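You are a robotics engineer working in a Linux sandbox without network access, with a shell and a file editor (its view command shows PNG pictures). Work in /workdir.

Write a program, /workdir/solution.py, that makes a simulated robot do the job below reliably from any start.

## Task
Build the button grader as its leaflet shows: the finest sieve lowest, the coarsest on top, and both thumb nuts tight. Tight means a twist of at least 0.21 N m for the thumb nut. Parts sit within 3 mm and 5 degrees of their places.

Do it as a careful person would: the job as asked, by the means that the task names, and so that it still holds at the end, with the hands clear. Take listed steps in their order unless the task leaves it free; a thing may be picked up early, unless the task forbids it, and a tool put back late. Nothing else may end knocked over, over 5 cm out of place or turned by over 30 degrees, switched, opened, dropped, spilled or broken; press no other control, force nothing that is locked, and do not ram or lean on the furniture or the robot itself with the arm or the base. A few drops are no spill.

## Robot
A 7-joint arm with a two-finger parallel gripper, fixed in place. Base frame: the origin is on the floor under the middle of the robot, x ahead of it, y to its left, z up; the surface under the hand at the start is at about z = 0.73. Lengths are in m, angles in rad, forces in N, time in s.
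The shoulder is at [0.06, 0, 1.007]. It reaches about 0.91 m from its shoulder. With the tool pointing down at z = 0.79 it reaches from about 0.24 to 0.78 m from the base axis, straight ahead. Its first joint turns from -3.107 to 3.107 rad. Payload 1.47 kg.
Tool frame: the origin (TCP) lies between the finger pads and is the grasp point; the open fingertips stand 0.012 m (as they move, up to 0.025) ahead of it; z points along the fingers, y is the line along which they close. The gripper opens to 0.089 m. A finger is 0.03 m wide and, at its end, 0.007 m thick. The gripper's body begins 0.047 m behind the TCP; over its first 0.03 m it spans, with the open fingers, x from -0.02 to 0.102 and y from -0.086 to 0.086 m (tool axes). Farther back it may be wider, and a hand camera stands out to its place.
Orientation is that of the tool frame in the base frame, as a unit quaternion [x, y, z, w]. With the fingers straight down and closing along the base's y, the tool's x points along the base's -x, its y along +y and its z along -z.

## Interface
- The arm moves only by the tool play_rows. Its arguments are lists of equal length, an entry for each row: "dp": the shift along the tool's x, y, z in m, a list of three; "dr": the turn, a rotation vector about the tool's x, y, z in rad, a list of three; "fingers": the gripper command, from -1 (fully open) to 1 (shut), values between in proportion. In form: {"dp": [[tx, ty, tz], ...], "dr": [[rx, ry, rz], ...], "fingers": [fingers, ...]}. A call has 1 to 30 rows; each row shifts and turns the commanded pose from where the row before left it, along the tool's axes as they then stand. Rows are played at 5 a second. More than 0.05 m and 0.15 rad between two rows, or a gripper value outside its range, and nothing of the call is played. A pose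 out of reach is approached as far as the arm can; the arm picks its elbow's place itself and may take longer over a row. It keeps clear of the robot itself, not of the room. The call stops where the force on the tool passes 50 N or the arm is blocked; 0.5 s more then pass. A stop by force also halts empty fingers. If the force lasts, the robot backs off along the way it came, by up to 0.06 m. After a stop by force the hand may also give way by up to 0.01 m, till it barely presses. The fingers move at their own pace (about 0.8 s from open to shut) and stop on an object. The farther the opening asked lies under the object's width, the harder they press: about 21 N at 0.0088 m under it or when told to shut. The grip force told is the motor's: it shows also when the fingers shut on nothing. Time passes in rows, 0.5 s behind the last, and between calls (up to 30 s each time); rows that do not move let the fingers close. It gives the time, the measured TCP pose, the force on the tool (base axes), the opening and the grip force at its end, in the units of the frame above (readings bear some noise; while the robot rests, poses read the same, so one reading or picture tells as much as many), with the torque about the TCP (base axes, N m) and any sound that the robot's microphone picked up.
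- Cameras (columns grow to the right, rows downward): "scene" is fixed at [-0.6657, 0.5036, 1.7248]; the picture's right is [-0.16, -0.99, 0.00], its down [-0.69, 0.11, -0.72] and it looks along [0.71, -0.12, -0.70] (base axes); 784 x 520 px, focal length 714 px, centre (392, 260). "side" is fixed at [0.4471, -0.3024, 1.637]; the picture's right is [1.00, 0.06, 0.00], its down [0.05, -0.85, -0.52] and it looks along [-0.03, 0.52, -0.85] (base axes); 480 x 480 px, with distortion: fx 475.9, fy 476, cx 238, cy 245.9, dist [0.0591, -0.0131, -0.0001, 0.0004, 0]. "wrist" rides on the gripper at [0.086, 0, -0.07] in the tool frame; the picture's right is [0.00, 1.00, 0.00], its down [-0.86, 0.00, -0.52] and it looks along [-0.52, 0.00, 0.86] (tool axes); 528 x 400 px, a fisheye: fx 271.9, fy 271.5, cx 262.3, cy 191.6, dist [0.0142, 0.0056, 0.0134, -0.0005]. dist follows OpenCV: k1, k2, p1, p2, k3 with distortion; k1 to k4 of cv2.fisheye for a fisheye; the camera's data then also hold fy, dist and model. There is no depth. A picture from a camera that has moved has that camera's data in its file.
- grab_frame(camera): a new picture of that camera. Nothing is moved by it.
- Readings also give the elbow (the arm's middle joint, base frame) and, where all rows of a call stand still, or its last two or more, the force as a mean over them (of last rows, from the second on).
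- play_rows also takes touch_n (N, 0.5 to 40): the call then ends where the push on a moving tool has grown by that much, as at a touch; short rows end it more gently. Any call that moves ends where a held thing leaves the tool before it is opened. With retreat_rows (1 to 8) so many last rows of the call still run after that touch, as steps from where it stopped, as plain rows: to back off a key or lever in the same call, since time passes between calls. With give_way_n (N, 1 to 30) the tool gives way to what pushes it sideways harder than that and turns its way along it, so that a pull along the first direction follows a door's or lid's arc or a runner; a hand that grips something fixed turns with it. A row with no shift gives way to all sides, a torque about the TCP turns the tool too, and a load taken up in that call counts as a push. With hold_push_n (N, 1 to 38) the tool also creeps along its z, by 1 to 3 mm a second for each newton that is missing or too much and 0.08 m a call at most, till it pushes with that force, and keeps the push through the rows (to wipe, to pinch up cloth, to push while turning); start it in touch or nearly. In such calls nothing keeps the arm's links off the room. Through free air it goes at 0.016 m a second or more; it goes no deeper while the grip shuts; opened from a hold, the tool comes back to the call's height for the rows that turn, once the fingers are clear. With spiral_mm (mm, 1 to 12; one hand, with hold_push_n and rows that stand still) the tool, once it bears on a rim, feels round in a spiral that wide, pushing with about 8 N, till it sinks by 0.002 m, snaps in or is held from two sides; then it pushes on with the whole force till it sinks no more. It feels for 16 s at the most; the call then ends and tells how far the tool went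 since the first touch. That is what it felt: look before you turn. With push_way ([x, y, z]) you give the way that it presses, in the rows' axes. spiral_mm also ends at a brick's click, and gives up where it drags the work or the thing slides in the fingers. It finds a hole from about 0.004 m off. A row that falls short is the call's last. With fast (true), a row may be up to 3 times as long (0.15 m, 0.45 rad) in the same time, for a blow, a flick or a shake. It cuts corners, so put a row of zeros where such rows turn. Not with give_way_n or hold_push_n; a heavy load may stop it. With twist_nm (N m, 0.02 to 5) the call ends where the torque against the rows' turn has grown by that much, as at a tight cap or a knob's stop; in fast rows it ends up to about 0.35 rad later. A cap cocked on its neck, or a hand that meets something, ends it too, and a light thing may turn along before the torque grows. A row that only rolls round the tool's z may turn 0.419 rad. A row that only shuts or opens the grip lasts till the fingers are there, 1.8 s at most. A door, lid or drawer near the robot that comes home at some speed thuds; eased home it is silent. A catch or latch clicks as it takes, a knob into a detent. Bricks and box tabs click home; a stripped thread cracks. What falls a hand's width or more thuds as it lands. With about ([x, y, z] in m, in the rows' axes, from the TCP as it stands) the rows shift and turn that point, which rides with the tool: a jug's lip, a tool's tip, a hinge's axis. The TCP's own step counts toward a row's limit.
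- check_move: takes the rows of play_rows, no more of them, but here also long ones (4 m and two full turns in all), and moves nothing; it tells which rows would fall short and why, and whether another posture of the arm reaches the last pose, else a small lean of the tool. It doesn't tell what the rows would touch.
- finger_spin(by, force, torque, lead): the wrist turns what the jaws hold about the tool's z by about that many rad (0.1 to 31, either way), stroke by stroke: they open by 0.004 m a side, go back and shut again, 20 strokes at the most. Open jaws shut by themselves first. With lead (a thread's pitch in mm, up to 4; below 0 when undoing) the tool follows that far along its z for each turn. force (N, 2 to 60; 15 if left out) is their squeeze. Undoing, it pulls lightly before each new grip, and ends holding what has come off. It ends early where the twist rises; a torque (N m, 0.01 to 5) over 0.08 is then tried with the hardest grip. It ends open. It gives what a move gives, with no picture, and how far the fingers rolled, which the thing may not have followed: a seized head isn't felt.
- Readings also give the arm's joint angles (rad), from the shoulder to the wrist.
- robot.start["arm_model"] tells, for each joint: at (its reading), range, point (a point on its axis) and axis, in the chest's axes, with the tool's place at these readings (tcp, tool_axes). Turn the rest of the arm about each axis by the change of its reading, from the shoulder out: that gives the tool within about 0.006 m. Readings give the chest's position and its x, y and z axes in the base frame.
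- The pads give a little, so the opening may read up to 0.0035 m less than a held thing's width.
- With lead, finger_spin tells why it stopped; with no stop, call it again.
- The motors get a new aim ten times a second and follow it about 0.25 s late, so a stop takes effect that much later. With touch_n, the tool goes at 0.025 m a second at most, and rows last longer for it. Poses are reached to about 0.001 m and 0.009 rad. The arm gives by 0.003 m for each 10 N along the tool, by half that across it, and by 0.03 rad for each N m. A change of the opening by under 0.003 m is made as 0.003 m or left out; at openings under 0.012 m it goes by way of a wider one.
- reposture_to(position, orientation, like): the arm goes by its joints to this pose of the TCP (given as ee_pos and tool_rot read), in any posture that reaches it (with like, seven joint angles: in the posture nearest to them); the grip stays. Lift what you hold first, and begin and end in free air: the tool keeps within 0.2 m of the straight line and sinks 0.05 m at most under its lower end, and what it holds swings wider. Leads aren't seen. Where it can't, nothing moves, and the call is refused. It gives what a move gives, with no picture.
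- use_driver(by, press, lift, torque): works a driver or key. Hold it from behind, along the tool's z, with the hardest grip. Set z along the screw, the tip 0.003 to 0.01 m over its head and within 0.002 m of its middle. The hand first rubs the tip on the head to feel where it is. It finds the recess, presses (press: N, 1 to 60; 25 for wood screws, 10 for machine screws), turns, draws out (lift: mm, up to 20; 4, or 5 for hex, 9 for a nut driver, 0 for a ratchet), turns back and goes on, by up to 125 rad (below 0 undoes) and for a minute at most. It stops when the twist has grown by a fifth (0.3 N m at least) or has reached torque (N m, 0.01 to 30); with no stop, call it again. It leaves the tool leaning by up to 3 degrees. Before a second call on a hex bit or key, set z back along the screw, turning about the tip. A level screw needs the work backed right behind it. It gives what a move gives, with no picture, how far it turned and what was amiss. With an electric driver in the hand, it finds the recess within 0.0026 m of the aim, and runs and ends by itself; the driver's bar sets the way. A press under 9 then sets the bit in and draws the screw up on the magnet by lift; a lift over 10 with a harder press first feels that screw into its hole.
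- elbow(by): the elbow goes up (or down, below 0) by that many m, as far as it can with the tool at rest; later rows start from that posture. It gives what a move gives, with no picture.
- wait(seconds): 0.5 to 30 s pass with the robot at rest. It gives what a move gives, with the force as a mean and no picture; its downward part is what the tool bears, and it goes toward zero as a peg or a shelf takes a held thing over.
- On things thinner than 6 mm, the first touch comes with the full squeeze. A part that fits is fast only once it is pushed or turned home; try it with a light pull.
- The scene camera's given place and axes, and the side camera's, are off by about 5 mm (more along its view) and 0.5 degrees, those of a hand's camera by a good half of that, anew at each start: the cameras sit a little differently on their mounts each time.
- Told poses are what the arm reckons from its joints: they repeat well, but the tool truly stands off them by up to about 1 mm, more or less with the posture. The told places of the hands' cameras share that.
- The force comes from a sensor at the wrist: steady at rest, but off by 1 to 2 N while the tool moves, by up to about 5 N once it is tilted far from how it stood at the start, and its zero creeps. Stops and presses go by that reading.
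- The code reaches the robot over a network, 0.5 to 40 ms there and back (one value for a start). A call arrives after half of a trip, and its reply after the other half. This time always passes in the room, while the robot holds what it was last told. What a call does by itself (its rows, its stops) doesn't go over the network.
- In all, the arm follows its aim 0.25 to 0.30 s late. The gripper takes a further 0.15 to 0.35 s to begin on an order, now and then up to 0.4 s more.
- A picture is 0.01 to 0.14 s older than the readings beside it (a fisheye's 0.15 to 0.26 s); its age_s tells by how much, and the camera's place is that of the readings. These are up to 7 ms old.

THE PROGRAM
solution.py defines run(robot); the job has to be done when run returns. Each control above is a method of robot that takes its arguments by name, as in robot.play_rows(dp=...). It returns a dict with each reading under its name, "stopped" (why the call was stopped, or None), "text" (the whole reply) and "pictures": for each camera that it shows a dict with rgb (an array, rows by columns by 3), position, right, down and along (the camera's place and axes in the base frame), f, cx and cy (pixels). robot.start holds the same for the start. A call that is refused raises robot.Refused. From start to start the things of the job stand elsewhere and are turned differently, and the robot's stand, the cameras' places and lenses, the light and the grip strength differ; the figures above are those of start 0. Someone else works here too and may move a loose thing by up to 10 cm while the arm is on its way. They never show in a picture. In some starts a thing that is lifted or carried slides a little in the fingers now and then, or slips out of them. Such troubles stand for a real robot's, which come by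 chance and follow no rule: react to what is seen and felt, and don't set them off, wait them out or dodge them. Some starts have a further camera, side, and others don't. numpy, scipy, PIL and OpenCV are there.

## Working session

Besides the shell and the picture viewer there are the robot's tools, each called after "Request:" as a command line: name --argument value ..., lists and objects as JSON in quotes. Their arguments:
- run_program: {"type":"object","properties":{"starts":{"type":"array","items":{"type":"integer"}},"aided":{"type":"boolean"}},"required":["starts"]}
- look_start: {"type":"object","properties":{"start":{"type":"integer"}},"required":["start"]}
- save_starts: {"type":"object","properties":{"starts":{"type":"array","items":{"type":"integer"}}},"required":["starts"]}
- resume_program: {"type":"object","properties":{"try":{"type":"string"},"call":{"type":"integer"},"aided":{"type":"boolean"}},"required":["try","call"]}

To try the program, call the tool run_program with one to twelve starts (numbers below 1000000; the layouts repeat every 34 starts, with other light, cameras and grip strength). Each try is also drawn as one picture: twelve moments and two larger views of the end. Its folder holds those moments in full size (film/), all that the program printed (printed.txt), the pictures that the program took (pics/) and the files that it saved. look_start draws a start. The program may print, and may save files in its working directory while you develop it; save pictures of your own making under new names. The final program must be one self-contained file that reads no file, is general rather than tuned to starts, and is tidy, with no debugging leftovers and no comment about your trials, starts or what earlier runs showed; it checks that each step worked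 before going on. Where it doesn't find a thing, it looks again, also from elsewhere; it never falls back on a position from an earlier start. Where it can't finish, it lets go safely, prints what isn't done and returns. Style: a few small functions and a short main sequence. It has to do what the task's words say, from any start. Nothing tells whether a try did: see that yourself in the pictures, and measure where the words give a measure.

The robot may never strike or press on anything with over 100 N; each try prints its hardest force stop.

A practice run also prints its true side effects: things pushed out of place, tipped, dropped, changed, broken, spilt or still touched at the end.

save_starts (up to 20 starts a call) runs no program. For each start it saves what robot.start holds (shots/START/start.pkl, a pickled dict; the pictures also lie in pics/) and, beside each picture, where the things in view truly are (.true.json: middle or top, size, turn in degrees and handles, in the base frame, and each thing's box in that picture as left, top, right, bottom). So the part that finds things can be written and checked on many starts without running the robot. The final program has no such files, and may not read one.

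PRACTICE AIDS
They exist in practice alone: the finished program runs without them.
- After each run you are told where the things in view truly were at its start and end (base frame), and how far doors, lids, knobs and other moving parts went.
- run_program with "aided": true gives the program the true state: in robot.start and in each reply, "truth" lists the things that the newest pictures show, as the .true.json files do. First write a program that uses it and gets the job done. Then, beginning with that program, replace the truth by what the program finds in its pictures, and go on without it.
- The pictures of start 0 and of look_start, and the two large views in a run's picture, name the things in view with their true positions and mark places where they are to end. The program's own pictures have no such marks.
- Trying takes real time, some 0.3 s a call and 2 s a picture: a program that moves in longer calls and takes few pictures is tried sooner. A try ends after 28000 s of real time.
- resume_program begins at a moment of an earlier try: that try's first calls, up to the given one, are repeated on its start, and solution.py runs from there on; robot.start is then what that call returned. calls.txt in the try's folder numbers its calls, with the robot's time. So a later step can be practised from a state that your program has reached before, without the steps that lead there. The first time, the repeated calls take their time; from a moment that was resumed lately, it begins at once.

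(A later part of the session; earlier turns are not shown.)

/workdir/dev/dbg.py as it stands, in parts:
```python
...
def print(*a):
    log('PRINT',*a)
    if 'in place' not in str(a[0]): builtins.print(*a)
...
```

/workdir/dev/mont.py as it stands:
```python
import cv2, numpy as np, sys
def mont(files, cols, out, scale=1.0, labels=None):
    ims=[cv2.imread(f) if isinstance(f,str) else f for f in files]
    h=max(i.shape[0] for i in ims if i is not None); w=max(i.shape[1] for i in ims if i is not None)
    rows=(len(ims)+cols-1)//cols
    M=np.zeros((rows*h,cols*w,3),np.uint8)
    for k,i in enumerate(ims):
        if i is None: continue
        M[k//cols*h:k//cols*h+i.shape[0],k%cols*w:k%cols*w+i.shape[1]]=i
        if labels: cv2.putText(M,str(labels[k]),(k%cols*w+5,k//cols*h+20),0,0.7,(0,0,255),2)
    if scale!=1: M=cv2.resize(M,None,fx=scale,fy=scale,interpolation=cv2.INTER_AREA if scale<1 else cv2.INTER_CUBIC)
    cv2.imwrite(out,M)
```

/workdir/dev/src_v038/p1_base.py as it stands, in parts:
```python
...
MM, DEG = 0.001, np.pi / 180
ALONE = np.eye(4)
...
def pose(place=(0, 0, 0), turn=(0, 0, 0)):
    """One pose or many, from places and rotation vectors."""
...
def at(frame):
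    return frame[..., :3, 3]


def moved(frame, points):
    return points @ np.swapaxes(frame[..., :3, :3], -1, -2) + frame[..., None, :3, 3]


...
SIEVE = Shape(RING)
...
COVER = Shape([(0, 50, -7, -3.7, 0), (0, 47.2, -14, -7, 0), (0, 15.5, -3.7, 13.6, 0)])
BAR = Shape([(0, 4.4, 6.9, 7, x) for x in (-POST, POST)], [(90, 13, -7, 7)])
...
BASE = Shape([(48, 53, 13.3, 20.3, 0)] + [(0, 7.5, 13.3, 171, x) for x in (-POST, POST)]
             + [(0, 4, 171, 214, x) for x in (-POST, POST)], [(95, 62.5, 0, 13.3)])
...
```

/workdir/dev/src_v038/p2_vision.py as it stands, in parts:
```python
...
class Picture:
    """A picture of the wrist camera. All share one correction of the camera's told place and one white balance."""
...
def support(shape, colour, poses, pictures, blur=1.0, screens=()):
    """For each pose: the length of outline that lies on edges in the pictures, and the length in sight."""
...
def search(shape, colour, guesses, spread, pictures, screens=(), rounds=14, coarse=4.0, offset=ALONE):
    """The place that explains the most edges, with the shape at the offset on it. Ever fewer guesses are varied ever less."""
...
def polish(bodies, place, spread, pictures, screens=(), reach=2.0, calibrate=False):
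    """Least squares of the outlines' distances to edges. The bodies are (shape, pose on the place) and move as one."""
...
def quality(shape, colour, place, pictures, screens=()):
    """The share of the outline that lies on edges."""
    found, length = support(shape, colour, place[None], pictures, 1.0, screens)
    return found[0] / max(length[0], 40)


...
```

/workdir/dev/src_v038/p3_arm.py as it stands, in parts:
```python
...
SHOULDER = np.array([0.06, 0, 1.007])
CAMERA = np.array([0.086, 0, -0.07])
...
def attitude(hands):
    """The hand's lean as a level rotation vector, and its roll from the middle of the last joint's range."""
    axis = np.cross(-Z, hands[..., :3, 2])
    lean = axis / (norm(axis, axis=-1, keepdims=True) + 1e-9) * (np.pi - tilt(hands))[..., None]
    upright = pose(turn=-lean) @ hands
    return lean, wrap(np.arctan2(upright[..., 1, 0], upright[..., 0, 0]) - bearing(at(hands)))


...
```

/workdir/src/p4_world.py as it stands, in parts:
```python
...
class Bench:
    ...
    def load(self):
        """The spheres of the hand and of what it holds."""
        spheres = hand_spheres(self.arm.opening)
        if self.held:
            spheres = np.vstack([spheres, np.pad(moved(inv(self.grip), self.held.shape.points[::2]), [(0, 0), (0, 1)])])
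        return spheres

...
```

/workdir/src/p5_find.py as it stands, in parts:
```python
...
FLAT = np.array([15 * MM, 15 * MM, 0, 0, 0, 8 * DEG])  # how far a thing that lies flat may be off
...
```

Request:
run_program --starts '[3401,3403,3404,3406,3407,3408,3410,3412,3413,3415,3416]'

```text
start 3401: the program ran to its end; ended at 1177 s after 461 calls; force stops 0; side effects: none; picture: runs/053_start3401/film.png
truly, at the start (base frame, m): catch pan middle [0.804, 0.175, 0.753], turned -59.0 degrees; blue sieve middle [0.233, 0.433, 0.753], turned -8.0 degrees; green sieve middle [0.643, 0.311, 0.753], turned -45.0 degrees; yellow sieve middle [0.286, 0.668, 0.753], turned -45.0 degrees; orange sieve middle [0.541, 0.209, 0.753], turned -45.0 degrees; red sieve middle [0.382, 0.573, 0.753], turned -45.0 degrees; sieve cover middle [0.113, 0.542, 0.753], turned 26.0 degrees; clamp bar middle [0.385, 0.315, 0.758], turned -45.0 degrees; spacer collar middle [0.755, 0.263, 0.747], turned -17.0 degrees; spacer collar middle [0.547, 0.092, 0.747], turned -104.0 degrees; thumb nut middle [0.706, 0.213, 0.749], turned 30.0 degrees; thumb nut middle [0.748, 0.051, 0.74], turned -30.0 degrees; grader board middle [0.46, 0.389, 0.74], turned -45.0 degrees; grader base middle [0.495, 0.424, 0.846], turned -45.0 degrees
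truly, at the end (base frame, m): catch pan middle [0.496, 0.425, 0.769], turned -71.0 degrees; blue sieve middle [0.496, 0.424, 0.79], turned -45.0 degrees; green sieve middle [0.496, 0.424, 0.811], turned -45.0 degrees; yellow sieve middle [0.496, 0.424, 0.832], turned -45.0 degrees; orange sieve middle [0.496, 0.424, 0.853], turned -45.0 degrees; red sieve middle [0.496, 0.424, 0.874], turned -45.0 degrees; sieve cover middle [0.496, 0.425, 0.895], turned -19.0 degrees; clamp bar middle [0.495, 0.425, 0.917], turned -45.0 degrees; spacer collar middle [0.548, 0.372, 0.932], turned -3.0 degrees; spacer collar middle [0.442, 0.477, 0.932], turned -76.0 degrees; thumb nut middle [0.443, 0.477, 0.95], turned 52.0 degrees; thumb nut middle [0.547, 0.372, 0.95], turned 24.0 degrees; grader base middle [0.495, 0.424, 0.846], turned -45.0 degrees; grader board middle [0.46, 0.389, 0.74], turned -45.0 degrees; button grader leaflet middle [0.694, 0.624, 0.863], turned -43.0 degrees
catch pan: in place
blue sieve: in place
green sieve: in place
yellow sieve: in place
orange sieve: in place
red sieve: the fingers didn't get it
red sieve: in place
cover: in place
clamp bar: in place
right collar: in place
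left collar: in place
right thumb nut: in place
left thumb nut: in place

start 3403: the program ran to its end; ended at 1299 s after 527 calls; force stops 0; side effects: none; picture: runs/053_start3403/film.png
truly, at the start (base frame, m): catch pan middle [0.781, 0.164, 0.752], turned -100.0 degrees; blue sieve middle [0.234, 0.333, 0.753], turned 131.0 degrees; green sieve middle [0.608, 0.205, 0.753], turned -45.0 degrees; yellow sieve middle [0.251, 0.562, 0.753], turned -45.0 degrees; orange sieve middle [0.506, 0.103, 0.753], turned -45.0 degrees; red sieve middle [0.346, 0.467, 0.753], turned -45.0 degrees; sieve cover middle [0.126, 0.427, 0.753], turned 78.0 degrees; clamp bar middle [0.35, 0.209, 0.758], turned -45.0 degrees; spacer collar middle [0.689, 0.074, 0.747], turned 87.0 degrees; spacer collar middle [0.772, -0.006, 0.738], turned -167.0 degrees; thumb nut middle [0.583, -0.015, 0.749], turned -98.0 degrees; thumb nut middle [0.738, 0.049, 0.749], turned 119.0 degrees
truly, at the end (base frame, m): catch pan middle [0.46, 0.318, 0.769], turned -98.0 degrees; blue sieve middle [0.46, 0.319, 0.79], turned -45.0 degrees; green sieve middle [0.46, 0.319, 0.811], turned -45.0 degrees; yellow sieve middle [0.46, 0.318, 0.832], turned -45.0 degrees; orange sieve middle [0.46, 0.318, 0.853], turned -45.0 degrees; red sieve middle [0.46, 0.319, 0.874], turned -45.0 degrees; sieve cover middle [0.459, 0.318, 0.895], turned 48.0 degrees; clamp bar middle [0.459, 0.318, 0.917], turned -45.0 degrees; spacer collar middle [0.512, 0.266, 0.932], turned 119.0 degrees; spacer collar middle [0.408, 0.37, 0.932], turned -80.0 degrees; thumb nut middle [0.407, 0.371, 0.95], turned -51.0 degrees; thumb nut middle [0.512, 0.266, 0.95], turned 119.0 degrees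; grader base middle [0.46, 0.318, 0.846], turned -45.0 degrees; grader board middle [0.424, 0.283, 0.74], turned -45.0 degrees; button grader leaflet middle [0.608, 0.548, 0.863], turned -36.0 degrees
catch pan: in place
blue sieve: in place
green sieve: in place
yellow sieve: in place
orange sieve: in place
red sieve: in place
cover: in place
clamp bar: in place
right collar: in place
left collar: in place
right thumb nut: in place
left thumb nut: it has moved
left thumb nut: in place

start 3404: the program ran to its end; ended at 1191 s after 461 calls; force stops 0; side effects: none; picture: runs/053_start3404/film.png
truly, at the start (base frame, m): catch pan middle [0.751, 0.197, 0.751], turned -157.0 degrees; blue sieve middle [0.155, 0.346, 0.753], turned 85.0 degrees; green sieve middle [0.573, 0.24, 0.753], turned -45.0 degrees; yellow sieve middle [0.216, 0.598, 0.753], turned -45.0 degrees; orange sieve middle [0.47, 0.138, 0.753], turned -45.0 degrees; red sieve middle [0.311, 0.502, 0.753], turned -45.0 degrees; sieve cover middle [0.113, 0.495, 0.753], turned -45.0 degrees; clamp bar middle [0.315, 0.244, 0.758], turned -45.0 degrees; spacer collar middle [0.528, 0.072, 0.747], turned -36.0 degrees; spacer collar middle [0.623, 0.026, 0.747], turned -118.0 degrees; thumb nut middle [0.586, -0.004, 0.749], turned -141.0 degrees; thumb nut middle [0.58, -0.073, 0.749], turned 109.0 degrees; grader base middle [0.424, 0.354, 0.846], turned -45.0 degrees; grader board middle [0.389, 0.318, 0.74], turned -45.0 degrees
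truly, at the end (base frame, m): catch pan middle [0.425, 0.354, 0.769], turned -175.0 degrees; blue sieve middle [0.425, 0.354, 0.79], turned -45.0 degrees; green sieve middle [0.425, 0.353, 0.811], turned -45.0 degrees; yellow sieve middle [0.424, 0.353, 0.832], turned -45.0 degrees; orange sieve middle [0.424, 0.353, 0.853], turned -45.0 degrees; red sieve middle [0.423, 0.354, 0.874], turned -45.0 degrees; sieve cover middle [0.424, 0.354, 0.895], turned -89.0 degrees; clamp bar middle [0.424, 0.354, 0.917], turned -45.0 degrees; spacer collar middle [0.372, 0.406, 0.932], turned 7.0 degrees; spacer collar middle [0.476, 0.302, 0.932], turned -119.0 degrees; thumb nut middle [0.372, 0.406, 0.95], turned -119.0 degrees; thumb nut middle [0.477, 0.301, 0.95], turned 131.0 degrees; grader base middle [0.424, 0.354, 0.846], turned -45.0 degrees; grader board middle [0.389, 0.318, 0.74], turned -45.0 degrees; button grader leaflet middle [0.55, 0.596, 0.863], turned -47.0 degrees
catch pan: in place
blue sieve: in place
green sieve: in place
yellow sieve: in place
orange sieve: in place
red sieve: in place
cover: in place
clamp bar: in place
right collar: in place
left collar: in place
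right thumb nut: in place
left thumb nut: in place

start 3406: the program ran to its end; ended at 1131 s after 446 calls; force stops 0; side effects: none; picture: runs/053_start3406/film.png
truly, at the start (base frame, m): catch pan middle [0.74, 0.192, 0.753], turned 164.0 degrees; blue sieve middle [0.161, 0.407, 0.753], turned -117.0 degrees; green sieve middle [0.573, 0.311, 0.753], turned -45.0 degrees; yellow sieve middle [0.216, 0.668, 0.753], turned -45.0 degrees; orange sieve middle [0.47, 0.209, 0.753], turned -45.0 degrees; red sieve middle [0.311, 0.573, 0.753], turned -45.0 degrees; sieve cover middle [0.097, 0.573, 0.753], turned 57.0 degrees; clamp bar middle [0.315, 0.315, 0.758], turned -45.0 degrees; spacer collar middle [0.647, 0.142, 0.747], turned -34.0 degrees; spacer collar middle [0.539, 0.126, 0.747], turned -82.0 degrees; thumb nut middle [0.584, -0.006, 0.749], turned 56.0 degrees; thumb nut middle [0.521, 0.074, 0.749], turned 39.0 degrees; grader board middle [0.389, 0.389, 0.74], turned -45.0 degrees; grader base middle [0.424, 0.424, 0.846], turned -45.0 degrees
truly, at the end (base frame, m): catch pan middle [0.424, 0.425, 0.769], turned 105.0 degrees; blue sieve middle [0.424, 0.425, 0.79], turned -44.0 degrees; green sieve middle [0.425, 0.425, 0.811], turned -45.0 degrees; yellow sieve middle [0.425, 0.425, 0.832], turned -45.0 degrees; orange sieve middle [0.425, 0.425, 0.853], turned -45.0 degrees; red sieve middle [0.425, 0.425, 0.874], turned -45.0 degrees; sieve cover middle [0.425, 0.425, 0.895], turned 12.0 degrees; clamp bar middle [0.424, 0.425, 0.917], turned -45.0 degrees; spacer collar middle [0.476, 0.372, 0.932], turned -1.0 degrees; spacer collar middle [0.372, 0.477, 0.932], turned -62.0 degrees; thumb nut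 middle [0.477, 0.372, 0.95], turned 75.0 degrees; thumb nut middle [0.372, 0.477, 0.95], turned 61.0 degrees; grader base middle [0.424, 0.424, 0.846], turned -45.0 degrees; grader board middle [0.389, 0.389, 0.74], turned -45.0 degrees; button grader leaflet middle [0.664, 0.556, 0.863], turned -38.0 degrees
catch pan: in place
blue sieve: in place
green sieve: in place
yellow sieve: in place
orange sieve: in place
red sieve: in place
cover: in place
clamp bar: in place
right collar: in place
left collar: in place
right thumb nut: in place
left thumb nut: in place

start 3407: the program ran to its end; ended at 1302 s after 504 calls; force stops 0; side effects: none; picture: runs/053_start3407/film.png
truly, at the start (base frame, m): catch pan middle [0.726, 0.084, 0.753], turned -82.0 degrees; blue sieve middle [0.235, 0.402, 0.753], turned -145.0 degrees; green sieve middle [0.608, 0.276, 0.753], turned -45.0 degrees; yellow sieve middle [0.251, 0.633, 0.753], turned -45.0 degrees; orange sieve middle [0.49, 0.125, 0.753], turned -93.0 degrees; red sieve middle [0.346, 0.537, 0.753], turned -45.0 degrees; sieve cover middle [0.127, 0.489, 0.753], turned 142.0 degrees; clamp bar middle [0.35, 0.279, 0.758], turned -45.0 degrees; spacer collar middle [0.765, 0.197, 0.747], turned -82.0 degrees; spacer collar middle [0.701, 0.301, 0.747], turned -41.0 degrees; thumb nut middle [0.647, -0.054, 0.74], turned -35.0 degrees; thumb nut middle [0.618, 0.007, 0.749], turned -42.0 degrees; grader board middle [0.424, 0.354, 0.74], turned -45.0 degrees; grader base middle [0.46, 0.389, 0.846], turned -45.0 degrees
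truly, at the end (base frame, m): catch pan middle [0.46, 0.389, 0.769], turned -126.0 degrees; blue sieve middle [0.46, 0.39, 0.79], turned -45.0 degrees; green sieve middle [0.46, 0.39, 0.811], turned -45.0 degrees; yellow sieve middle [0.46, 0.389, 0.832], turned -45.0 degrees; orange sieve middle [0.46, 0.39, 0.853], turned -45.0 degrees; red sieve middle [0.46, 0.39, 0.874], turned -45.0 degrees; sieve cover middle [0.459, 0.391, 0.895], turned 113.0 degrees; clamp bar middle [0.46, 0.388, 0.917], turned -45.0 degrees; spacer collar middle [0.408, 0.441, 0.932], turned -52.0 degrees; spacer collar middle [0.511, 0.336, 0.932], turned -8.0 degrees; thumb nut middle [0.512, 0.336, 0.95], turned 21.0 degrees; thumb nut middle [0.407, 0.441, 0.95], turned -25.0 degrees; grader base middle [0.46, 0.389, 0.846], turned -45.0 degrees; grader board middle [0.424, 0.354, 0.74], turned -45.0 degrees; button grader leaflet middle [0.695, 0.498, 0.863], turned -48.0 degrees
catch pan: in place
blue sieve: in place
green sieve: in place
yellow sieve: in place
orange sieve: in place
red sieve: in place
cover: in place
clamp bar: in place
right collar: in place
left collar: in place
right thumb nut: stopped in row 17: the held thing left the tool; the commanded pose is now the measured one
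right thumb nut: in place
left thumb nut: in place

start 3408: the program ran to its end; ended at 1206 s after 492 calls; force stops 0; side effects: none; picture: runs/053_start3408/film.png
truly, at the start (base frame, m): catch pan middle [0.739, 0.216, 0.753], turned -45.0 degrees; blue sieve middle [0.263, 0.467, 0.753], turned 145.0 degrees; green sieve middle [0.643, 0.311, 0.753], turned -45.0 degrees; yellow sieve middle [0.286, 0.668, 0.753], turned -45.0 degrees; orange sieve middle [0.525, 0.186, 0.753], turned -19.0 degrees; red sieve middle [0.382, 0.573, 0.753], turned -45.0 degrees; sieve cover middle [0.104, 0.566, 0.753], turned -5.0 degrees; clamp bar middle [0.385, 0.315, 0.758], turned -45.0 degrees; spacer collar middle [0.591, 0.113, 0.747], turned -91.0 degrees; spacer collar middle [0.758, 0.051, 0.738], turned 9.0 degrees; thumb nut middle [0.633, 0.037, 0.749], turned -6.0 degrees; thumb nut middle [0.773, 0.129, 0.749], turned 82.0 degrees; grader board middle [0.46, 0.389, 0.74], turned -45.0 degrees; grader base middle [0.495, 0.424, 0.846], turned -45.0 degrees
truly, at the end (base frame, m): catch pan middle [0.495, 0.424, 0.769], turned -89.0 degrees; blue sieve middle [0.495, 0.425, 0.79], turned -45.0 degrees; green sieve middle [0.496, 0.425, 0.811], turned -45.0 degrees; yellow sieve middle [0.495, 0.424, 0.832], turned -45.0 degrees; orange sieve middle [0.495, 0.424, 0.853], turned -45.0 degrees; red sieve middle [0.495, 0.425, 0.874], turned -45.0 degrees; sieve cover middle [0.495, 0.425, 0.895], turned -50.0 degrees; clamp bar middle [0.495, 0.425, 0.917], turned -45.0 degrees; spacer collar middle [0.443, 0.476, 0.932], turned -59.0 degrees; spacer collar middle [0.547, 0.371, 0.932], turned 100.0 degrees; thumb nut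 middle [0.443, 0.477, 0.95], turned 18.0 degrees; thumb nut middle [0.547, 0.372, 0.95], turned 88.0 degrees; grader base middle [0.495, 0.424, 0.846], turned -45.0 degrees; grader board middle [0.46, 0.389, 0.74], turned -45.0 degrees; button grader leaflet middle [0.674, 0.638, 0.863], turned -46.0 degrees
catch pan: in place
blue sieve: in place
green sieve: in place
yellow sieve: in place
orange sieve: in place
red sieve: in place
cover: in place
clamp bar: in place
right collar: in place
left collar: in place
right thumb nut: in place
left thumb nut: in place

start 3410: the program ran to its end; ended at 1323 s after 528 calls; force stops 0; side effects: none; picture: runs/053_start3410/film.png
truly, at the start (base frame, m): catch pan middle [0.556, -0.512, 0.753], turned 98.0 degrees; blue sieve middle [0.403, 0.069, 0.753], turned -173.0 degrees; green sieve middle [0.525, -0.285, 0.753], turned -90.0 degrees; yellow sieve middle [0.525, 0.22, 0.753], turned -90.0 degrees; orange sieve middle [0.38, -0.285, 0.753], turned -90.0 degrees; red sieve middle [0.525, 0.085, 0.753], turned -90.0 degrees; sieve cover middle [0.331, 0.271, 0.753], turned 173.0 degrees; clamp bar middle [0.345, -0.1, 0.758], turned -90.0 degrees; spacer collar middle [0.318, -0.528, 0.743], turned -142.0 degrees; spacer collar middle [0.323, -0.361, 0.747], turned 172.0 degrees; thumb nut middle [0.446, -0.371, 0.749], turned -176.0 degrees; thumb nut middle [0.368, -0.508, 0.749], turned -56.0 degrees; grader base middle [0.5, -0.1, 0.846], turned -90.0 degrees; grader board middle [0.45, -0.1, 0.74], turned -90.0 degrees; button grader leaflet middle [0.755, -0.159, 0.863], turned -92.0 degrees
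truly, at the end (base frame, m): catch pan middle [0.5, -0.1, 0.769], turned 68.0 degrees; blue sieve middle [0.5, -0.1, 0.79], turned -89.0 degrees; green sieve middle [0.5, -0.101, 0.811], turned -91.0 degrees; yellow sieve middle [0.499, -0.1, 0.832], turned -90.0 degrees; orange sieve middle [0.5, -0.1, 0.853], turned -90.0 degrees; red sieve middle [0.5, -0.1, 0.874], turned -90.0 degrees; sieve cover middle [0.5, -0.101, 0.895], turned 109.0 degrees; clamp bar middle [0.5, -0.1, 0.917], turned -90.0 degrees; spacer collar middle [0.499, -0.026, 0.932], turned -59.0 degrees; spacer collar middle [0.5, -0.173, 0.932], turned -144.0 degrees; thumb nut middle [0.5, -0.026, 0.95], turned -172.0 degrees; thumb nut middle [0.5, -0.174, 0.95], turned -85.0 degrees; grader base middle [0.5, -0.1, 0.846], turned -90.0 degrees; grader board middle [0.45, -0.1, 0.74], turned -90.0 degrees; button grader leaflet middle [0.755, -0.159, 0.863], turned -92.0 degrees
catch pan: in place
blue sieve: in place
green sieve: stopped in row 10: the held thing left the tool; the commanded pose is now the measured one
green sieve: in place
yellow sieve: it has moved
yellow sieve: in place
orange sieve: in place
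red sieve: in place
cover: in place
clamp bar: in place
right collar: in place
left collar: there is no room to take it
left collar: in place
right thumb nut: in place
left thumb nut: in place

start 3412: the program ran to its end; ended at 1158 s after 437 calls; force stops 0; side effects: none; picture: runs/053_start3412/film.png
truly, at the start (base frame, m): catch pan middle [0.769, 0.059, 0.753], turned 117.0 degrees; blue sieve middle [0.244, 0.364, 0.753], turned -45.0 degrees; green sieve middle [0.608, 0.205, 0.753], turned -45.0 degrees; yellow sieve middle [0.251, 0.562, 0.753], turned -45.0 degrees; orange sieve middle [0.459, 0.066, 0.753], turned 120.0 degrees; red sieve middle [0.346, 0.467, 0.753], turned -45.0 degrees; sieve cover middle [0.104, 0.456, 0.753], turned -94.0 degrees; clamp bar middle [0.35, 0.209, 0.758], turned -45.0 degrees; spacer collar middle [0.615, 0.105, 0.747], turned 65.0 degrees; spacer collar middle [0.735, -0.038, 0.738], turned -180.0 degrees; thumb nut middle [0.701, 0.135, 0.749], turned 136.0 degrees; thumb nut middle [0.559, 0.023, 0.749], turned 40.0 degrees; grader base middle [0.46, 0.318, 0.846], turned -45.0 degrees; grader board middle [0.424, 0.283, 0.74], turned -45.0 degrees
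truly, at the end (base frame, m): catch pan middle [0.46, 0.319, 0.769], turned -122.0 degrees; blue sieve middle [0.46, 0.319, 0.79], turned -45.0 degrees; green sieve middle [0.46, 0.319, 0.811], turned -45.0 degrees; yellow sieve middle [0.461, 0.318, 0.832], turned -45.0 degrees; orange sieve middle [0.461, 0.318, 0.853], turned -45.0 degrees; red sieve middle [0.46, 0.318, 0.874], turned -44.0 degrees; sieve cover middle [0.46, 0.319, 0.895], turned -139.0 degrees; clamp bar middle [0.46, 0.319, 0.917], turned -45.0 degrees; spacer collar middle [0.408, 0.371, 0.932], turned 94.0 degrees; spacer collar middle [0.512, 0.266, 0.932], turned -104.0 degrees; thumb nut middle [0.407, 0.371, 0.95], turned 140.0 degrees; thumb nut middle [0.512, 0.266, 0.95], turned 49.0 degrees; grader base middle [0.46, 0.318, 0.846], turned -45.0 degrees; grader board middle [0.424, 0.283, 0.74], turned -45.0 degrees; button grader leaflet middle [0.68, 0.424, 0.863], turned -47.0 degrees
catch pan: in place
blue sieve: in place
green sieve: in place
yellow sieve: in place
orange sieve: in place
red sieve: in place
cover: in place
clamp bar: in place
right collar: in place
left collar: in place
right thumb nut: in place
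left thumb nut: in place

start 3413: the program ran to its end; ended at 1350 s after 554 calls; force stops 0; side effects: none; picture: runs/053_start3413/film.png
truly, at the start (base frame, m): catch pan middle [0.154, -0.69, 0.753], turned -137.0 degrees; blue sieve middle [0.364, -0.173, 0.753], turned -135.0 degrees; green sieve middle [0.205, -0.537, 0.753], turned -135.0 degrees; yellow sieve middle [0.526, -0.12, 0.753], turned 35.0 degrees; orange sieve middle [0.102, -0.435, 0.753], turned -135.0 degrees; red sieve middle [0.467, -0.276, 0.753], turned -135.0 degrees; sieve cover middle [0.41, -0.031, 0.753], turned -110.0 degrees; clamp bar middle [0.209, -0.279, 0.758], turned -135.0 degrees; spacer collar middle [0.015, -0.663, 0.747], turned 81.0 degrees; spacer collar middle [-0.003, -0.56, 0.747], turned 135.0 degrees; thumb nut middle [-0.026, -0.455, 0.749], turned -65.0 degrees; thumb nut middle [-0.074, -0.528, 0.749], turned -85.0 degrees; grader base middle [0.318, -0.389, 0.846], turned -135.0 degrees; grader board middle [0.283, -0.354, 0.74], turned -135.0 degrees; button grader leaflet middle [0.47, -0.57, 0.863], turned -138.0 degrees
truly, at the end (base frame, m): catch pan middle [0.319, -0.389, 0.769], turned -19.0 degrees; blue sieve middle [0.318, -0.389, 0.79], turned -135.0 degrees; green sieve middle [0.319, -0.39, 0.811], turned -135.0 degrees; yellow sieve middle [0.319, -0.39, 0.832], turned -135.0 degrees; orange sieve middle [0.318, -0.39, 0.853], turned -134.0 degrees; red sieve middle [0.318, -0.389, 0.874], turned -135.0 degrees; sieve cover middle [0.318, -0.389, 0.895], turned -165.0 degrees; clamp bar middle [0.319, -0.389, 0.917], turned -135.0 degrees; spacer collar middle [0.266, -0.441, 0.932], turned 112.0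 degrees; spacer collar middle [0.37, -0.337, 0.932], turned 177.0 degrees; thumb nut middle [0.266, -0.441, 0.95], turned -27.0 degrees; thumb nut middle [0.37, -0.337, 0.95], turned 34.0 degrees; grader base middle [0.318, -0.389, 0.846], turned -135.0 degrees; grader board middle [0.283, -0.354, 0.74], turned -135.0 degrees; button grader leaflet middle [0.47, -0.57, 0.863], turned -138.0 degrees
catch pan: in place
blue sieve: in place
green sieve: in place
yellow sieve: in place
orange sieve: in place
red sieve: in place
cover: in place
clamp bar: in place
right collar: in place
left collar: in place
right thumb nut: stopped in row 4: the held thing left the tool; the commanded pose is now the measured one
right thumb nut: stopped in row 12: the held thing left the tool; the commanded pose is now the measured one
right thumb nut: in place
left thumb nut: stopped in row 9: the held thing left the tool; the commanded pose is now the measured one
left thumb nut: in place

start 3415: the program ran to its end; ended at 1189 s after 473 calls; force stops 0; side effects: none; picture: runs/053_start3415/film.png
truly, at the start (base frame, m): catch pan middle [0.671, 0.161, 0.753], turned 128.0 degrees; blue sieve middle [0.163, 0.419, 0.753], turned 140.0 degrees; green sieve middle [0.537, 0.276, 0.753], turned -45.0 degrees; yellow sieve middle [0.18, 0.633, 0.753], turned -45.0 degrees; orange sieve middle [0.438, 0.2, 0.753], turned 46.0 degrees; red sieve middle [0.276, 0.537, 0.753], turned -45.0 degrees; sieve cover middle [0.019, 0.531, 0.753], turned -67.0 degrees; clamp bar middle [0.279, 0.279, 0.758], turned -45.0 degrees; spacer collar middle [0.711, 0.264, 0.738], turned -15.0 degrees; spacer collar middle [0.661, 0.284, 0.743], turned -109.0 degrees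; thumb nut middle [0.504, 0.045, 0.749], turned -163.0 degrees; thumb nut middle [0.653, 0.017, 0.74], turned 43.0 degrees; grader board middle [0.354, 0.354, 0.74], turned -45.0 degrees; grader base middle [0.389, 0.389, 0.846], turned -45.0 degrees
truly, at the end (base frame, m): catch pan middle [0.388, 0.388, 0.769], turned -113.0 degrees; blue sieve middle [0.389, 0.389, 0.79], turned -45.0 degrees; green sieve middle [0.39, 0.39, 0.811], turned -45.0 degrees; yellow sieve middle [0.391, 0.391, 0.832], turned -44.0 degrees; orange sieve middle [0.391, 0.392, 0.853], turned -44.0 degrees; red sieve middle [0.392, 0.393, 0.874], turned -44.0 degrees; sieve cover middle [0.393, 0.394, 0.895], turned -111.0 degrees; clamp bar middle [0.389, 0.389, 0.917], turned -45.0 degrees; spacer collar middle [0.441, 0.336, 0.932], turned 39.0 degrees; spacer collar middle [0.337, 0.442, 0.932], turned -145.0 degrees; thumb nut middle [0.337, 0.441, 0.95], turned -131.0 degrees; thumb nut middle [0.441, 0.336, 0.95], turned 105.0 degrees; grader base middle [0.389, 0.389, 0.846], turned -45.0 degrees; grader board middle [0.354, 0.354, 0.74], turned -45.0 degrees; button grader leaflet middle [0.577, 0.592, 0.863], turned -40.0 degrees
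catch pan: in place
blue sieve: in place
green sieve: in place
yellow sieve: in place
orange sieve: in place
red sieve: in place
cover: in place
clamp bar: in place
right collar: in place
left collar: in place
right thumb nut: in place
left thumb nut: in place

start 3416: the program ran to its end; ended at 1378 s after 599 calls; force stops 0; side effects: none; picture: runs/053_start3416/film.png
truly, at the start (base frame, m): catch pan middle [0.647, -0.509, 0.753], turned 116.0 degrees; blue sieve middle [0.378, 0.039, 0.753], turned 167.0 degrees; green sieve middle [0.575, -0.335, 0.753], turned -90.0 degrees; yellow sieve middle [0.575, 0.17, 0.753], turned -90.0 degrees; orange sieve middle [0.43, -0.335, 0.753], turned -90.0 degrees; red sieve middle [0.575, 0.035, 0.753], turned -90.0 degrees; sieve cover middle [0.408, 0.186, 0.753], turned 54.0 degrees; clamp bar middle [0.395, -0.15, 0.758], turned -90.0 degrees; spacer collar middle [0.361, -0.582, 0.742], turned 108.0 degrees; spacer collar middle [0.409, -0.593, 0.738], turned 166.0 degrees; thumb nut middle [0.543, -0.495, 0.749], turned 32.0 degrees; thumb nut middle [0.478, -0.519, 0.749], turned -101.0 degrees
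truly, at the end (base frame, m): catch pan middle [0.551, -0.149, 0.769], turned 177.0 degrees; blue sieve middle [0.551, -0.149, 0.79], turned -88.0 degrees; green sieve middle [0.552, -0.149, 0.811], turned -90.0 degrees; yellow sieve middle [0.551, -0.15, 0.832], turned -89.0 degrees; orange sieve middle [0.551, -0.15, 0.853], turned -91.0 degrees; red sieve middle [0.55, -0.15, 0.874], turned -90.0 degrees; sieve cover middle [0.551, -0.15, 0.895], turned 9.0 degrees; clamp bar middle [0.551, -0.149, 0.917], turned -90.0 degrees; spacer collar middle [0.55, -0.075, 0.932], turned -36.0 degrees; spacer collar middle [0.55, -0.223, 0.932], turned 168.0 degrees; thumb nut middle [0.55, -0.076, 0.95], turned 38.0 degrees; thumb nut middle [0.55, -0.224, 0.95], turned -95.0 degrees; grader base middle [0.55, -0.15, 0.846], turned -90.0 degrees; grader board middle [0.5, -0.15, 0.74], turned -90.0 degrees; button grader leaflet middle [0.808, -0.201, 0.863], turned -99.0 degrees
catch pan: in place
blue sieve: in place
green sieve: in place
yellow sieve: in place
orange sieve: in place
red sieve: in place
cover: in place
clamp bar: in place
right collar: stopped in row 18: the held thing left the tool; the commanded pose is now the measured one
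right collar: in place
left collar: stopped in row 13: the held thing left the tool; the commanded pose is now the measured one
left collar: stopped in row 12: the held thing left the tool; the commanded pose is now the measured one
left collar: in place
right thumb nut: in place
left thumb nut: in place
```

```bash
cd /workdir/dev; python -c "
from mont import mont
import glob,os
a=sorted(glob.glob('/workdir/runs/053_start3415/pics/*wrist.png'))
print(len(a),[os.path.basename(x)[:3] for x in a])
"; cat ../runs/053_start3415/pics/$(ls ../runs/053_start3415/pics | grep wrist.json | tail -1) | head -c 900; echo; awk '{printf "%s:%s:%s ", $1,$2,substr($4,1,5)}' ../runs/053_start3415/calls.txt | tr ' ' '\n' | sed -n 235,335p | tr '\n' ' '
```

```text
102 ['000', '005', '007', '012', '015', '019', '023', '027', '031', '035', '041', '046', '053', '060', '065', '069', '079', '083', '086', '090', '093', '097', '100', '105', '112', '116', '121', '128', '132', '136', '142', '149', '152', '156', '164', '168', '171', '176', '183', '186', '190', '199', '203', '207', '212', '218', '221', '225', '232', '235', '240', '245', '251', '255', '258', '269', '272', '275', '280', '286', '289', '292', '303', '306', '310', '315', '321', '324', '348', '352', '356', '360', '364', '370', '373', '381', '384', '387', '391', '395', '402', '411', '414', '417', '422', '428', '431', '438', '442', '446', '449', '454', '460', '465', '483', '486', '489', '492', '496', '502', '505', '524']
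{"position": [0.3319, 0.5267, 1.0948], "right": [0.9983, 0.0593, -0.0022], "down": [0.0519, -0.8553, 0.5156], "along": [0.0287, -0.5148, -0.8568], "f": 271.9, "cx": 262.3, "cy": 191.6, "fy": 271.5, "dist": [0.0142, 0.0056, 0.0134, -0.0005], "model": "fisheye", "age_s": 0.221}
235:445.6:check 236:449.8:play_ 237:449.8:grab_ 238:449.9:check 239:453.6:play_ 240:453.6:grab_ 241:457.1:play_ 242:457.1:check 243:461.8:play_ 244:461.8:grab_ 245:463.5:play_ 246:464.9:play_ 247:466.8:play_ 248:468.6:play_ 249:471.1:play_ 250:471.1:grab_ 251:471.3:check 252:476.6:play_ 253:476.7:grab_ 254:477.8:check 255:483.9:play_ 256:483.9:grab_ 257:486.2:play_ 258:487.2:play_ 259:488.1:play_ 260:489.1:play_ 261:490.0:play_ 262:491.8:play_ 263:493.3:play_ 264:494.5:play_ 265:495.8:play_ 266:495.8:grab_ 267:497.1:check 268:501.8:play_ 269:501.8:grab_ 270:501.9:check 271:508.4:play_ 272:509.6:play_ 273:509.6:grab_ 274:513.1:play_ 275:513.2:check 276:515.3:play_ 277:515.3:grab_ 278:517.1:play_ 279:518.2:play_ 280:520.2:play_ 281:521.9:play_ 282:524.5:play_ 283:524.5:grab_ 284:524.7:check 285:527.7:play_ 286:527.7:grab_ 287:532.9:play_ 288:533.9:play_ 289:534.8:play_ 290:537.7:play_ 291:538.8:play_ 292:539.8:play_ 293:540.8:play_ 294:542.0:play_ 295:542.9:play_ 296:544.0:play_ 297:545.2:play_ 298:546.1:play_ 299:547.2:play_ 300:548.4:play_ 301:549.3:play_ 302:550.5:play_ 303:551.6:play_ 304:552.5:play_ 305:554.8:play_ 306:556.3:play_ 307:557.5:play_ 308:558.8:play_ 309:558.9:grab_ 310:561.5:repos 311:561.5:check 312:565.5:play_ 313:565.5:grab_ 314:565.6:check 315:571.7:play_ 316:571.7:grab_ 317:573.1:repos 318:573.2:check 319:575.7:play_ 320:575.7:grab_ 321:580.0:play_ 322:580.0:check 323:582.2:play_ 324:582.2:grab_ 325:583.8:play_ 326:585.0:play_ 327:586.9:play_ 328:589.0:play_ 329:591.6:play_ 330:591.6:grab_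 331:591.8:check 332:596.5:play_ 333:596.6:grab_ 334:598.7:play_ 335:599.6:play_ 
```

```bash
cd /workdir/dev; cat > w1.py <<'E'
import sys,json,glob,os
exec(''.join(open(p).read() for p in sorted(glob.glob('/workdir/src/p[0-9]*.py'))))
from mont import mont
np.set_printoptions(suppress=True,linewidth=220,precision=1)
def pics(run):
    out={}
    for f in sorted(glob.glob(f'/workdir/runs/{run}/pics/*_wrist.png')):
        d=json.load(open(f[:-3]+'json')); d['rgb']=cv2.imread(f)[:,:,::-1]
        R=np.column_stack([d['right'],d['down'],d['along']])
        Rc=np.column_stack([[0,1,0],[-0.857,0,-0.515],[-0.515,0,0.857]])
        H=np.eye(4); H[:3,:3]=Rotation.from_matrix(R@Rc.T).as_matrix(); H[:3,3]=np.array(d['position'])-H[:3,:3]@CAMERA
        out[int(os.path.basename(f)[:3])]=(d,H)
    return out
E
python - <<'E'
exec(open('/workdir/dev/w1.py').read())
a=[f'/workdir/runs/053_start3415/pics/{k:03d}_wrist.png' for k in (255,258,269,292,303,306,324,348,352,373,381,384,431,438,465,483,505,524)]
mont(a,6,'a.png',scale=0.6,labels=[os.path.basename(x)[:3] for x in a])
E
```

```text
(no output)
```

View /workdir/dev/a.png

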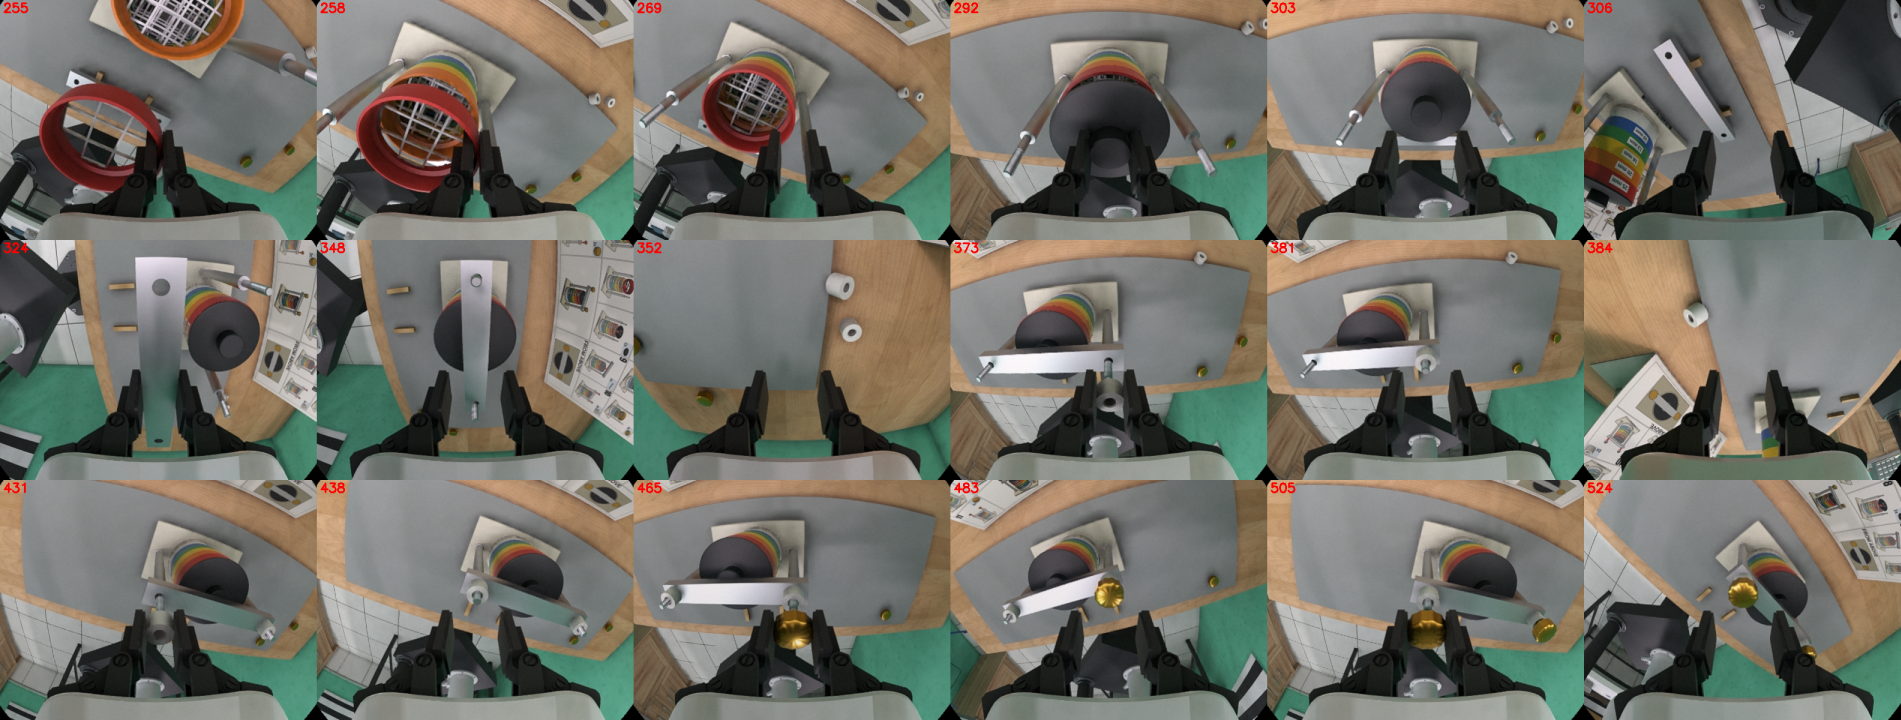

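```bash
cd /workdir/dev; cat > w2.py <<'E'
exec(open('/workdir/dev/w1.py').read())
run=sys.argv[1]; bx,by,yaw=map(float,sys.argv[2:5]); first=int(sys.argv[5])
P=pics(run); keys=sorted(P)
base=pose([bx,by,0.739],Z*yaw*DEG)
cal=[Picture(P[k][0],P[k][1],0.088) for k in keys[3:10]]
base=search(BASE,None,[base],FLAT,cal)
for reach in (6,3,2,1.5): base=polish([(BASE,ALONE)],base,FLAT,cal,reach=reach,calibrate=True)
print(at(base)*1000)
seat=pose([0,0,0.156])
for k in keys:
    if k<first: continue
    p=Picture(P[k][0],P[k][1],0.04)
    rings=[(SIEVE,base@pose([0,0,0.03+0.021*j])) for j in range(6)]
    scr=[(BASE,base),(BAR,base@pose([0,0,0.178]))]
    f,l=support(COVER,'black',(base@seat)[None],[p],1.0,scr)
    if l[0]<120 or norm(at(p.camera)-at(base@seat))>0.33: continue
    sp=np.array([3*MM,3*MM,0,0,0,0])
    c=search(COVER,'black',[base@seat],sp,[p],scr,10,2.0); c=polish([(COVER,ALONE)],c,sp,[p],scr)
    print(k,'cover',at(inv(base)@c)[:2]*1000,'q %.2f'%quality(COVER,'black',c,[p],scr),'len %d'%l[0],'hand',at(inv(base)@p.hand)*1000)
E
python w2.py 053_start3415 0.389 0.389 -45 300; awk '{printf "%s:%s:%s ", $1,$2,substr($4,1,5)}' ../runs/053_start3415/calls.txt | tr ' ' '\n' | sed -n 333,475p | tr '\n' ' '
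```

```text
[388.6 388.9 739. ]
303 cover [0.2 0.7] q 0.66 len 602 hand [  0.6  -0.5 236.3]
306 cover [0.3 0.5] q 0.48 len 177 hand [   6.7 -220.7  143.4]
324 cover [0.5 0.7] q 0.69 len 539 hand [  1.2 -85.1 254.7]
348 cover [0.3 0.3] q 0.77 len 497 hand [  1.3   0.4 254.1]
373 cover [-0.   0.6] q 0.60 len 533 hand [ 75.5   7.9 253. ]
381 cover [-0.3  0.6] q 0.52 len 446 hand [ 74.6   8.  267.8]
431 cover [-0.8  6.7] q 0.58 len 451 hand [-75.1   1.9 255.1]
438 cover [-0.2  7.1] q 0.62 len 441 hand [-72.5   1.1 268.9]
465 cover [-0.3  6.8] q 0.61 len 475 hand [ 74.8  -0.8 256.5]
483 cover [0.2 6.7] q 0.64 len 385 hand [ 74.2   0.2 287.7]
505 cover [0.5 6.1] q 0.61 len 462 hand [-73.8   1.  258.4]
524 cover [0.2 6.6] q 0.54 len 405 hand [-73.3   0.1 285.9]
333:596.6:grab_ 334:598.7:play_ 335:599.6:play_ 336:602.8:play_ 337:604.3:play_ 338:605.5:play_ 339:606.6:play_ 340:606.6:grab_ 341:607.7:check 342:612.5:play_ 343:612.5:grab_ 344:612.6:check 345:619.1:play_ 346:619.1:grab_ 347:620.6:repos 348:620.7:check 349:624.8:play_ 350:624.8:grab_ 351:628.9:play_ 352:629.0:check 353:630.5:play_ 354:630.5:grab_ 355:632.2:play_ 356:633.3:play_ 357:635.1:play_ 358:636.8:play_ 359:639.4:play_ 360:639.4:grab_ 361:639.9:check 362:645.1:play_ 363:647.3:play_ 364:648.9:play_ 365:650.0:play_ 366:651.4:play_ 367:651.4:check 368:654.2:play_ 369:654.2:grab_ 370:654.3:check 371:660.4:play_ 372:660.4:grab_ 373:660.5:check 374:662.6:play_ 375:662.6:grab_ 376:668.9:play_ 377:669.0:check 378:672.3:play_ 379:672.3:grab_ 380:674.0:play_ 381:675.2:play_ 382:677.1:play_ 383:678.9:play_ 384:681.4:play_ 385:681.4:grab_ 386:681.9:check 387:688.0:play_ 388:688.0:grab_ 389:690.3:play_ 390:691.2:play_ 391:694.2:play_ 392:695.8:play_ 393:697.0:play_ 394:698.3:play_ 395:698.3:grab_ 396:699.8:check 397:704.9:play_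 398:704.9:grab_ 399:706.2:repos 400:706.2:check 401:712.2:play_ 402:712.2:grab_ 403:712.3:check 404:714.6:play_ 405:714.6:grab_ 406:721.6:play_ 407:722.7:repos 408:722.7:check 409:725.1:play_ 410:725.1:grab_ 411:726.8:play_ 412:727.9:play_ 413:729.9:play_ 414:731.4:play_ 415:734.0:play_ 416:734.0:grab_ 417:734.3:check 418:741.0:play_ 419:742.2:play_ 420:742.2:grab_ 421:744.8:play_ 422:745.8:play_ 423:746.7:play_ 424:748.4:play_ 425:749.9:play_ 426:750.9:play_ 427:816.4:finge 428:879.8:finge 429:914.8:finge 430:925.9:finge 431:946.6:finge 432:947.8:play_ 433:948.9:play_ 434:950.3:play_ 435:950.3:grab_ 436:951.4:check 437:955.6:play_ 438:955.6:grab_ 439:955.6:check 440:961.6:play_ 441:961.6:grab_ 442:961.7:check 443:964.4:play_ 444:964.5:grab_ 445:969.7:play_ 446:969.7:check 447:973.7:play_ 448:973.7:grab_ 449:975.4:play_ 450:976.5:play_ 451:978.5:play_ 452:980.2:play_ 453:982.8:play_ 454:982.8:grab_ 455:983.1:check 456:989.0:play_ 457:989.0:grab_ 458:991.8:play_ 459:992.7:play_ 460:993.7:play_ 461:995.3:play_ 462:996.9:play_ 463:997.8:play_ 464:1062.2:finge 465:1124.1:finge 466:1158.9:finge 467:1170.9:finge 468:1182.7:finge 469:1183.8:play_ 470:1185.0:play_ 471:1186.3:play_ 472:1186.3:grab_ 473:1189.1:play_ 
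```

```bash
cd /workdir/dev; cat > w3.py <<'E'
exec(open('/workdir/dev/w1.py').read())
P=pics('053_start3415'); base=pose([0.389,0.389,0.739],Z*-45*DEG)
ks=[k for k in sorted(P) if 381<=k<=431]
for k in ks:
    H=P[k][1]; L=inv(base)@H
    print(k,'tcp',at(L)*1000,'z',L[:3,2].round(2)*100,'x',L[:3,0]*100,'wrist',(at(L)-0.247*L[:3,2])*1000,'roll %.0f'%(attitude(H)[1]/DEG))
print('shoulder',moved(inv(base),SHOULDER[None])*1000)
mont([f'/workdir/runs/053_start3415/pics/{k:03d}_wrist.png' for k in ks],5,'a.png',scale=0.65,labels=ks)
E
python w3.py; ls ../runs/053_start3415/film
```

```text
381 tcp [ 74.4   7.7 267.8] z [   1.    1. -100.] x [ 6.6 99.8  1.1] wrist [ 71.6   5.1 514.8] roll -0
384 tcp [249.7  68.7 100.6] z [-25.   2. -97.] x [ 96.4  -8.6 -25. ] wrist [311.1  63.6 339.8] roll -75
387 tcp [279.   54.5  99.1] z [ 25.  -1. -97.] x [-96.8   4.6 -24.5] wrist [218.4  57.6 338.6] roll 110
391 tcp [231.4 128.1  88.3] z [ -2. -16. -99.] x [ 16.8  97.2 -16.1] wrist [237.  167.5 332.1] roll 7
395 tcp [267.6 128.2  81.4] z [   0.   -9. -100.] x [-0.8 99.6 -9.3] wrist [266.7 151.3 327.4] roll 20
402 tcp [267.2 123.2  66.3] z [   0.   -9. -100.] x [-0.7 99.6 -9.4] wrist [266.2 146.4 312.2] roll 20
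411 tcp [294.9 -13.3  82.7] z [  -9.    0. -100.] x [99.3 -7.7 -9.3] wrist [318.  -14.3 328.7] roll -67
414 tcp [306.9 -32.7  88.7] z [ 17.  -2. -99.] x [-97.8  12.1 -17. ] wrist [265.3 -27.4 332.1] roll 112
417 tcp [352.   86.3  80.4] z [   6.   -5. -100.] x [-78.1  61.9  -8.4] wrist [336.2  99.8 326.5] roll 79
422 tcp [301.4  39.6  83.2] z [   0.    0. -100.] x [49.8 86.7  0.3] wrist [300.9  39.2 330.2] roll -5
428 tcp [301.8  39.5  67.7] z [   0.   -0. -100.] x [49.8 86.7 -0. ] wrist [301.3  39.7 314.7] roll -5
431 tcp [-75.3   1.5 255.1] z [  -1.    2. -100.] x [-29.5  95.5   1.9] wrist [-71.8  -2.2 502.1] roll 4
shoulder [[  42.4 -507.7  268. ]]
00_0s.png
01_50s.png
02_99s.png
03_145s.png
04_202s.png
05_263s.png
06_374s.png
07_462s.png
08_635s.png
09_947s.png
10_1062s.png
11_1189s.png
```

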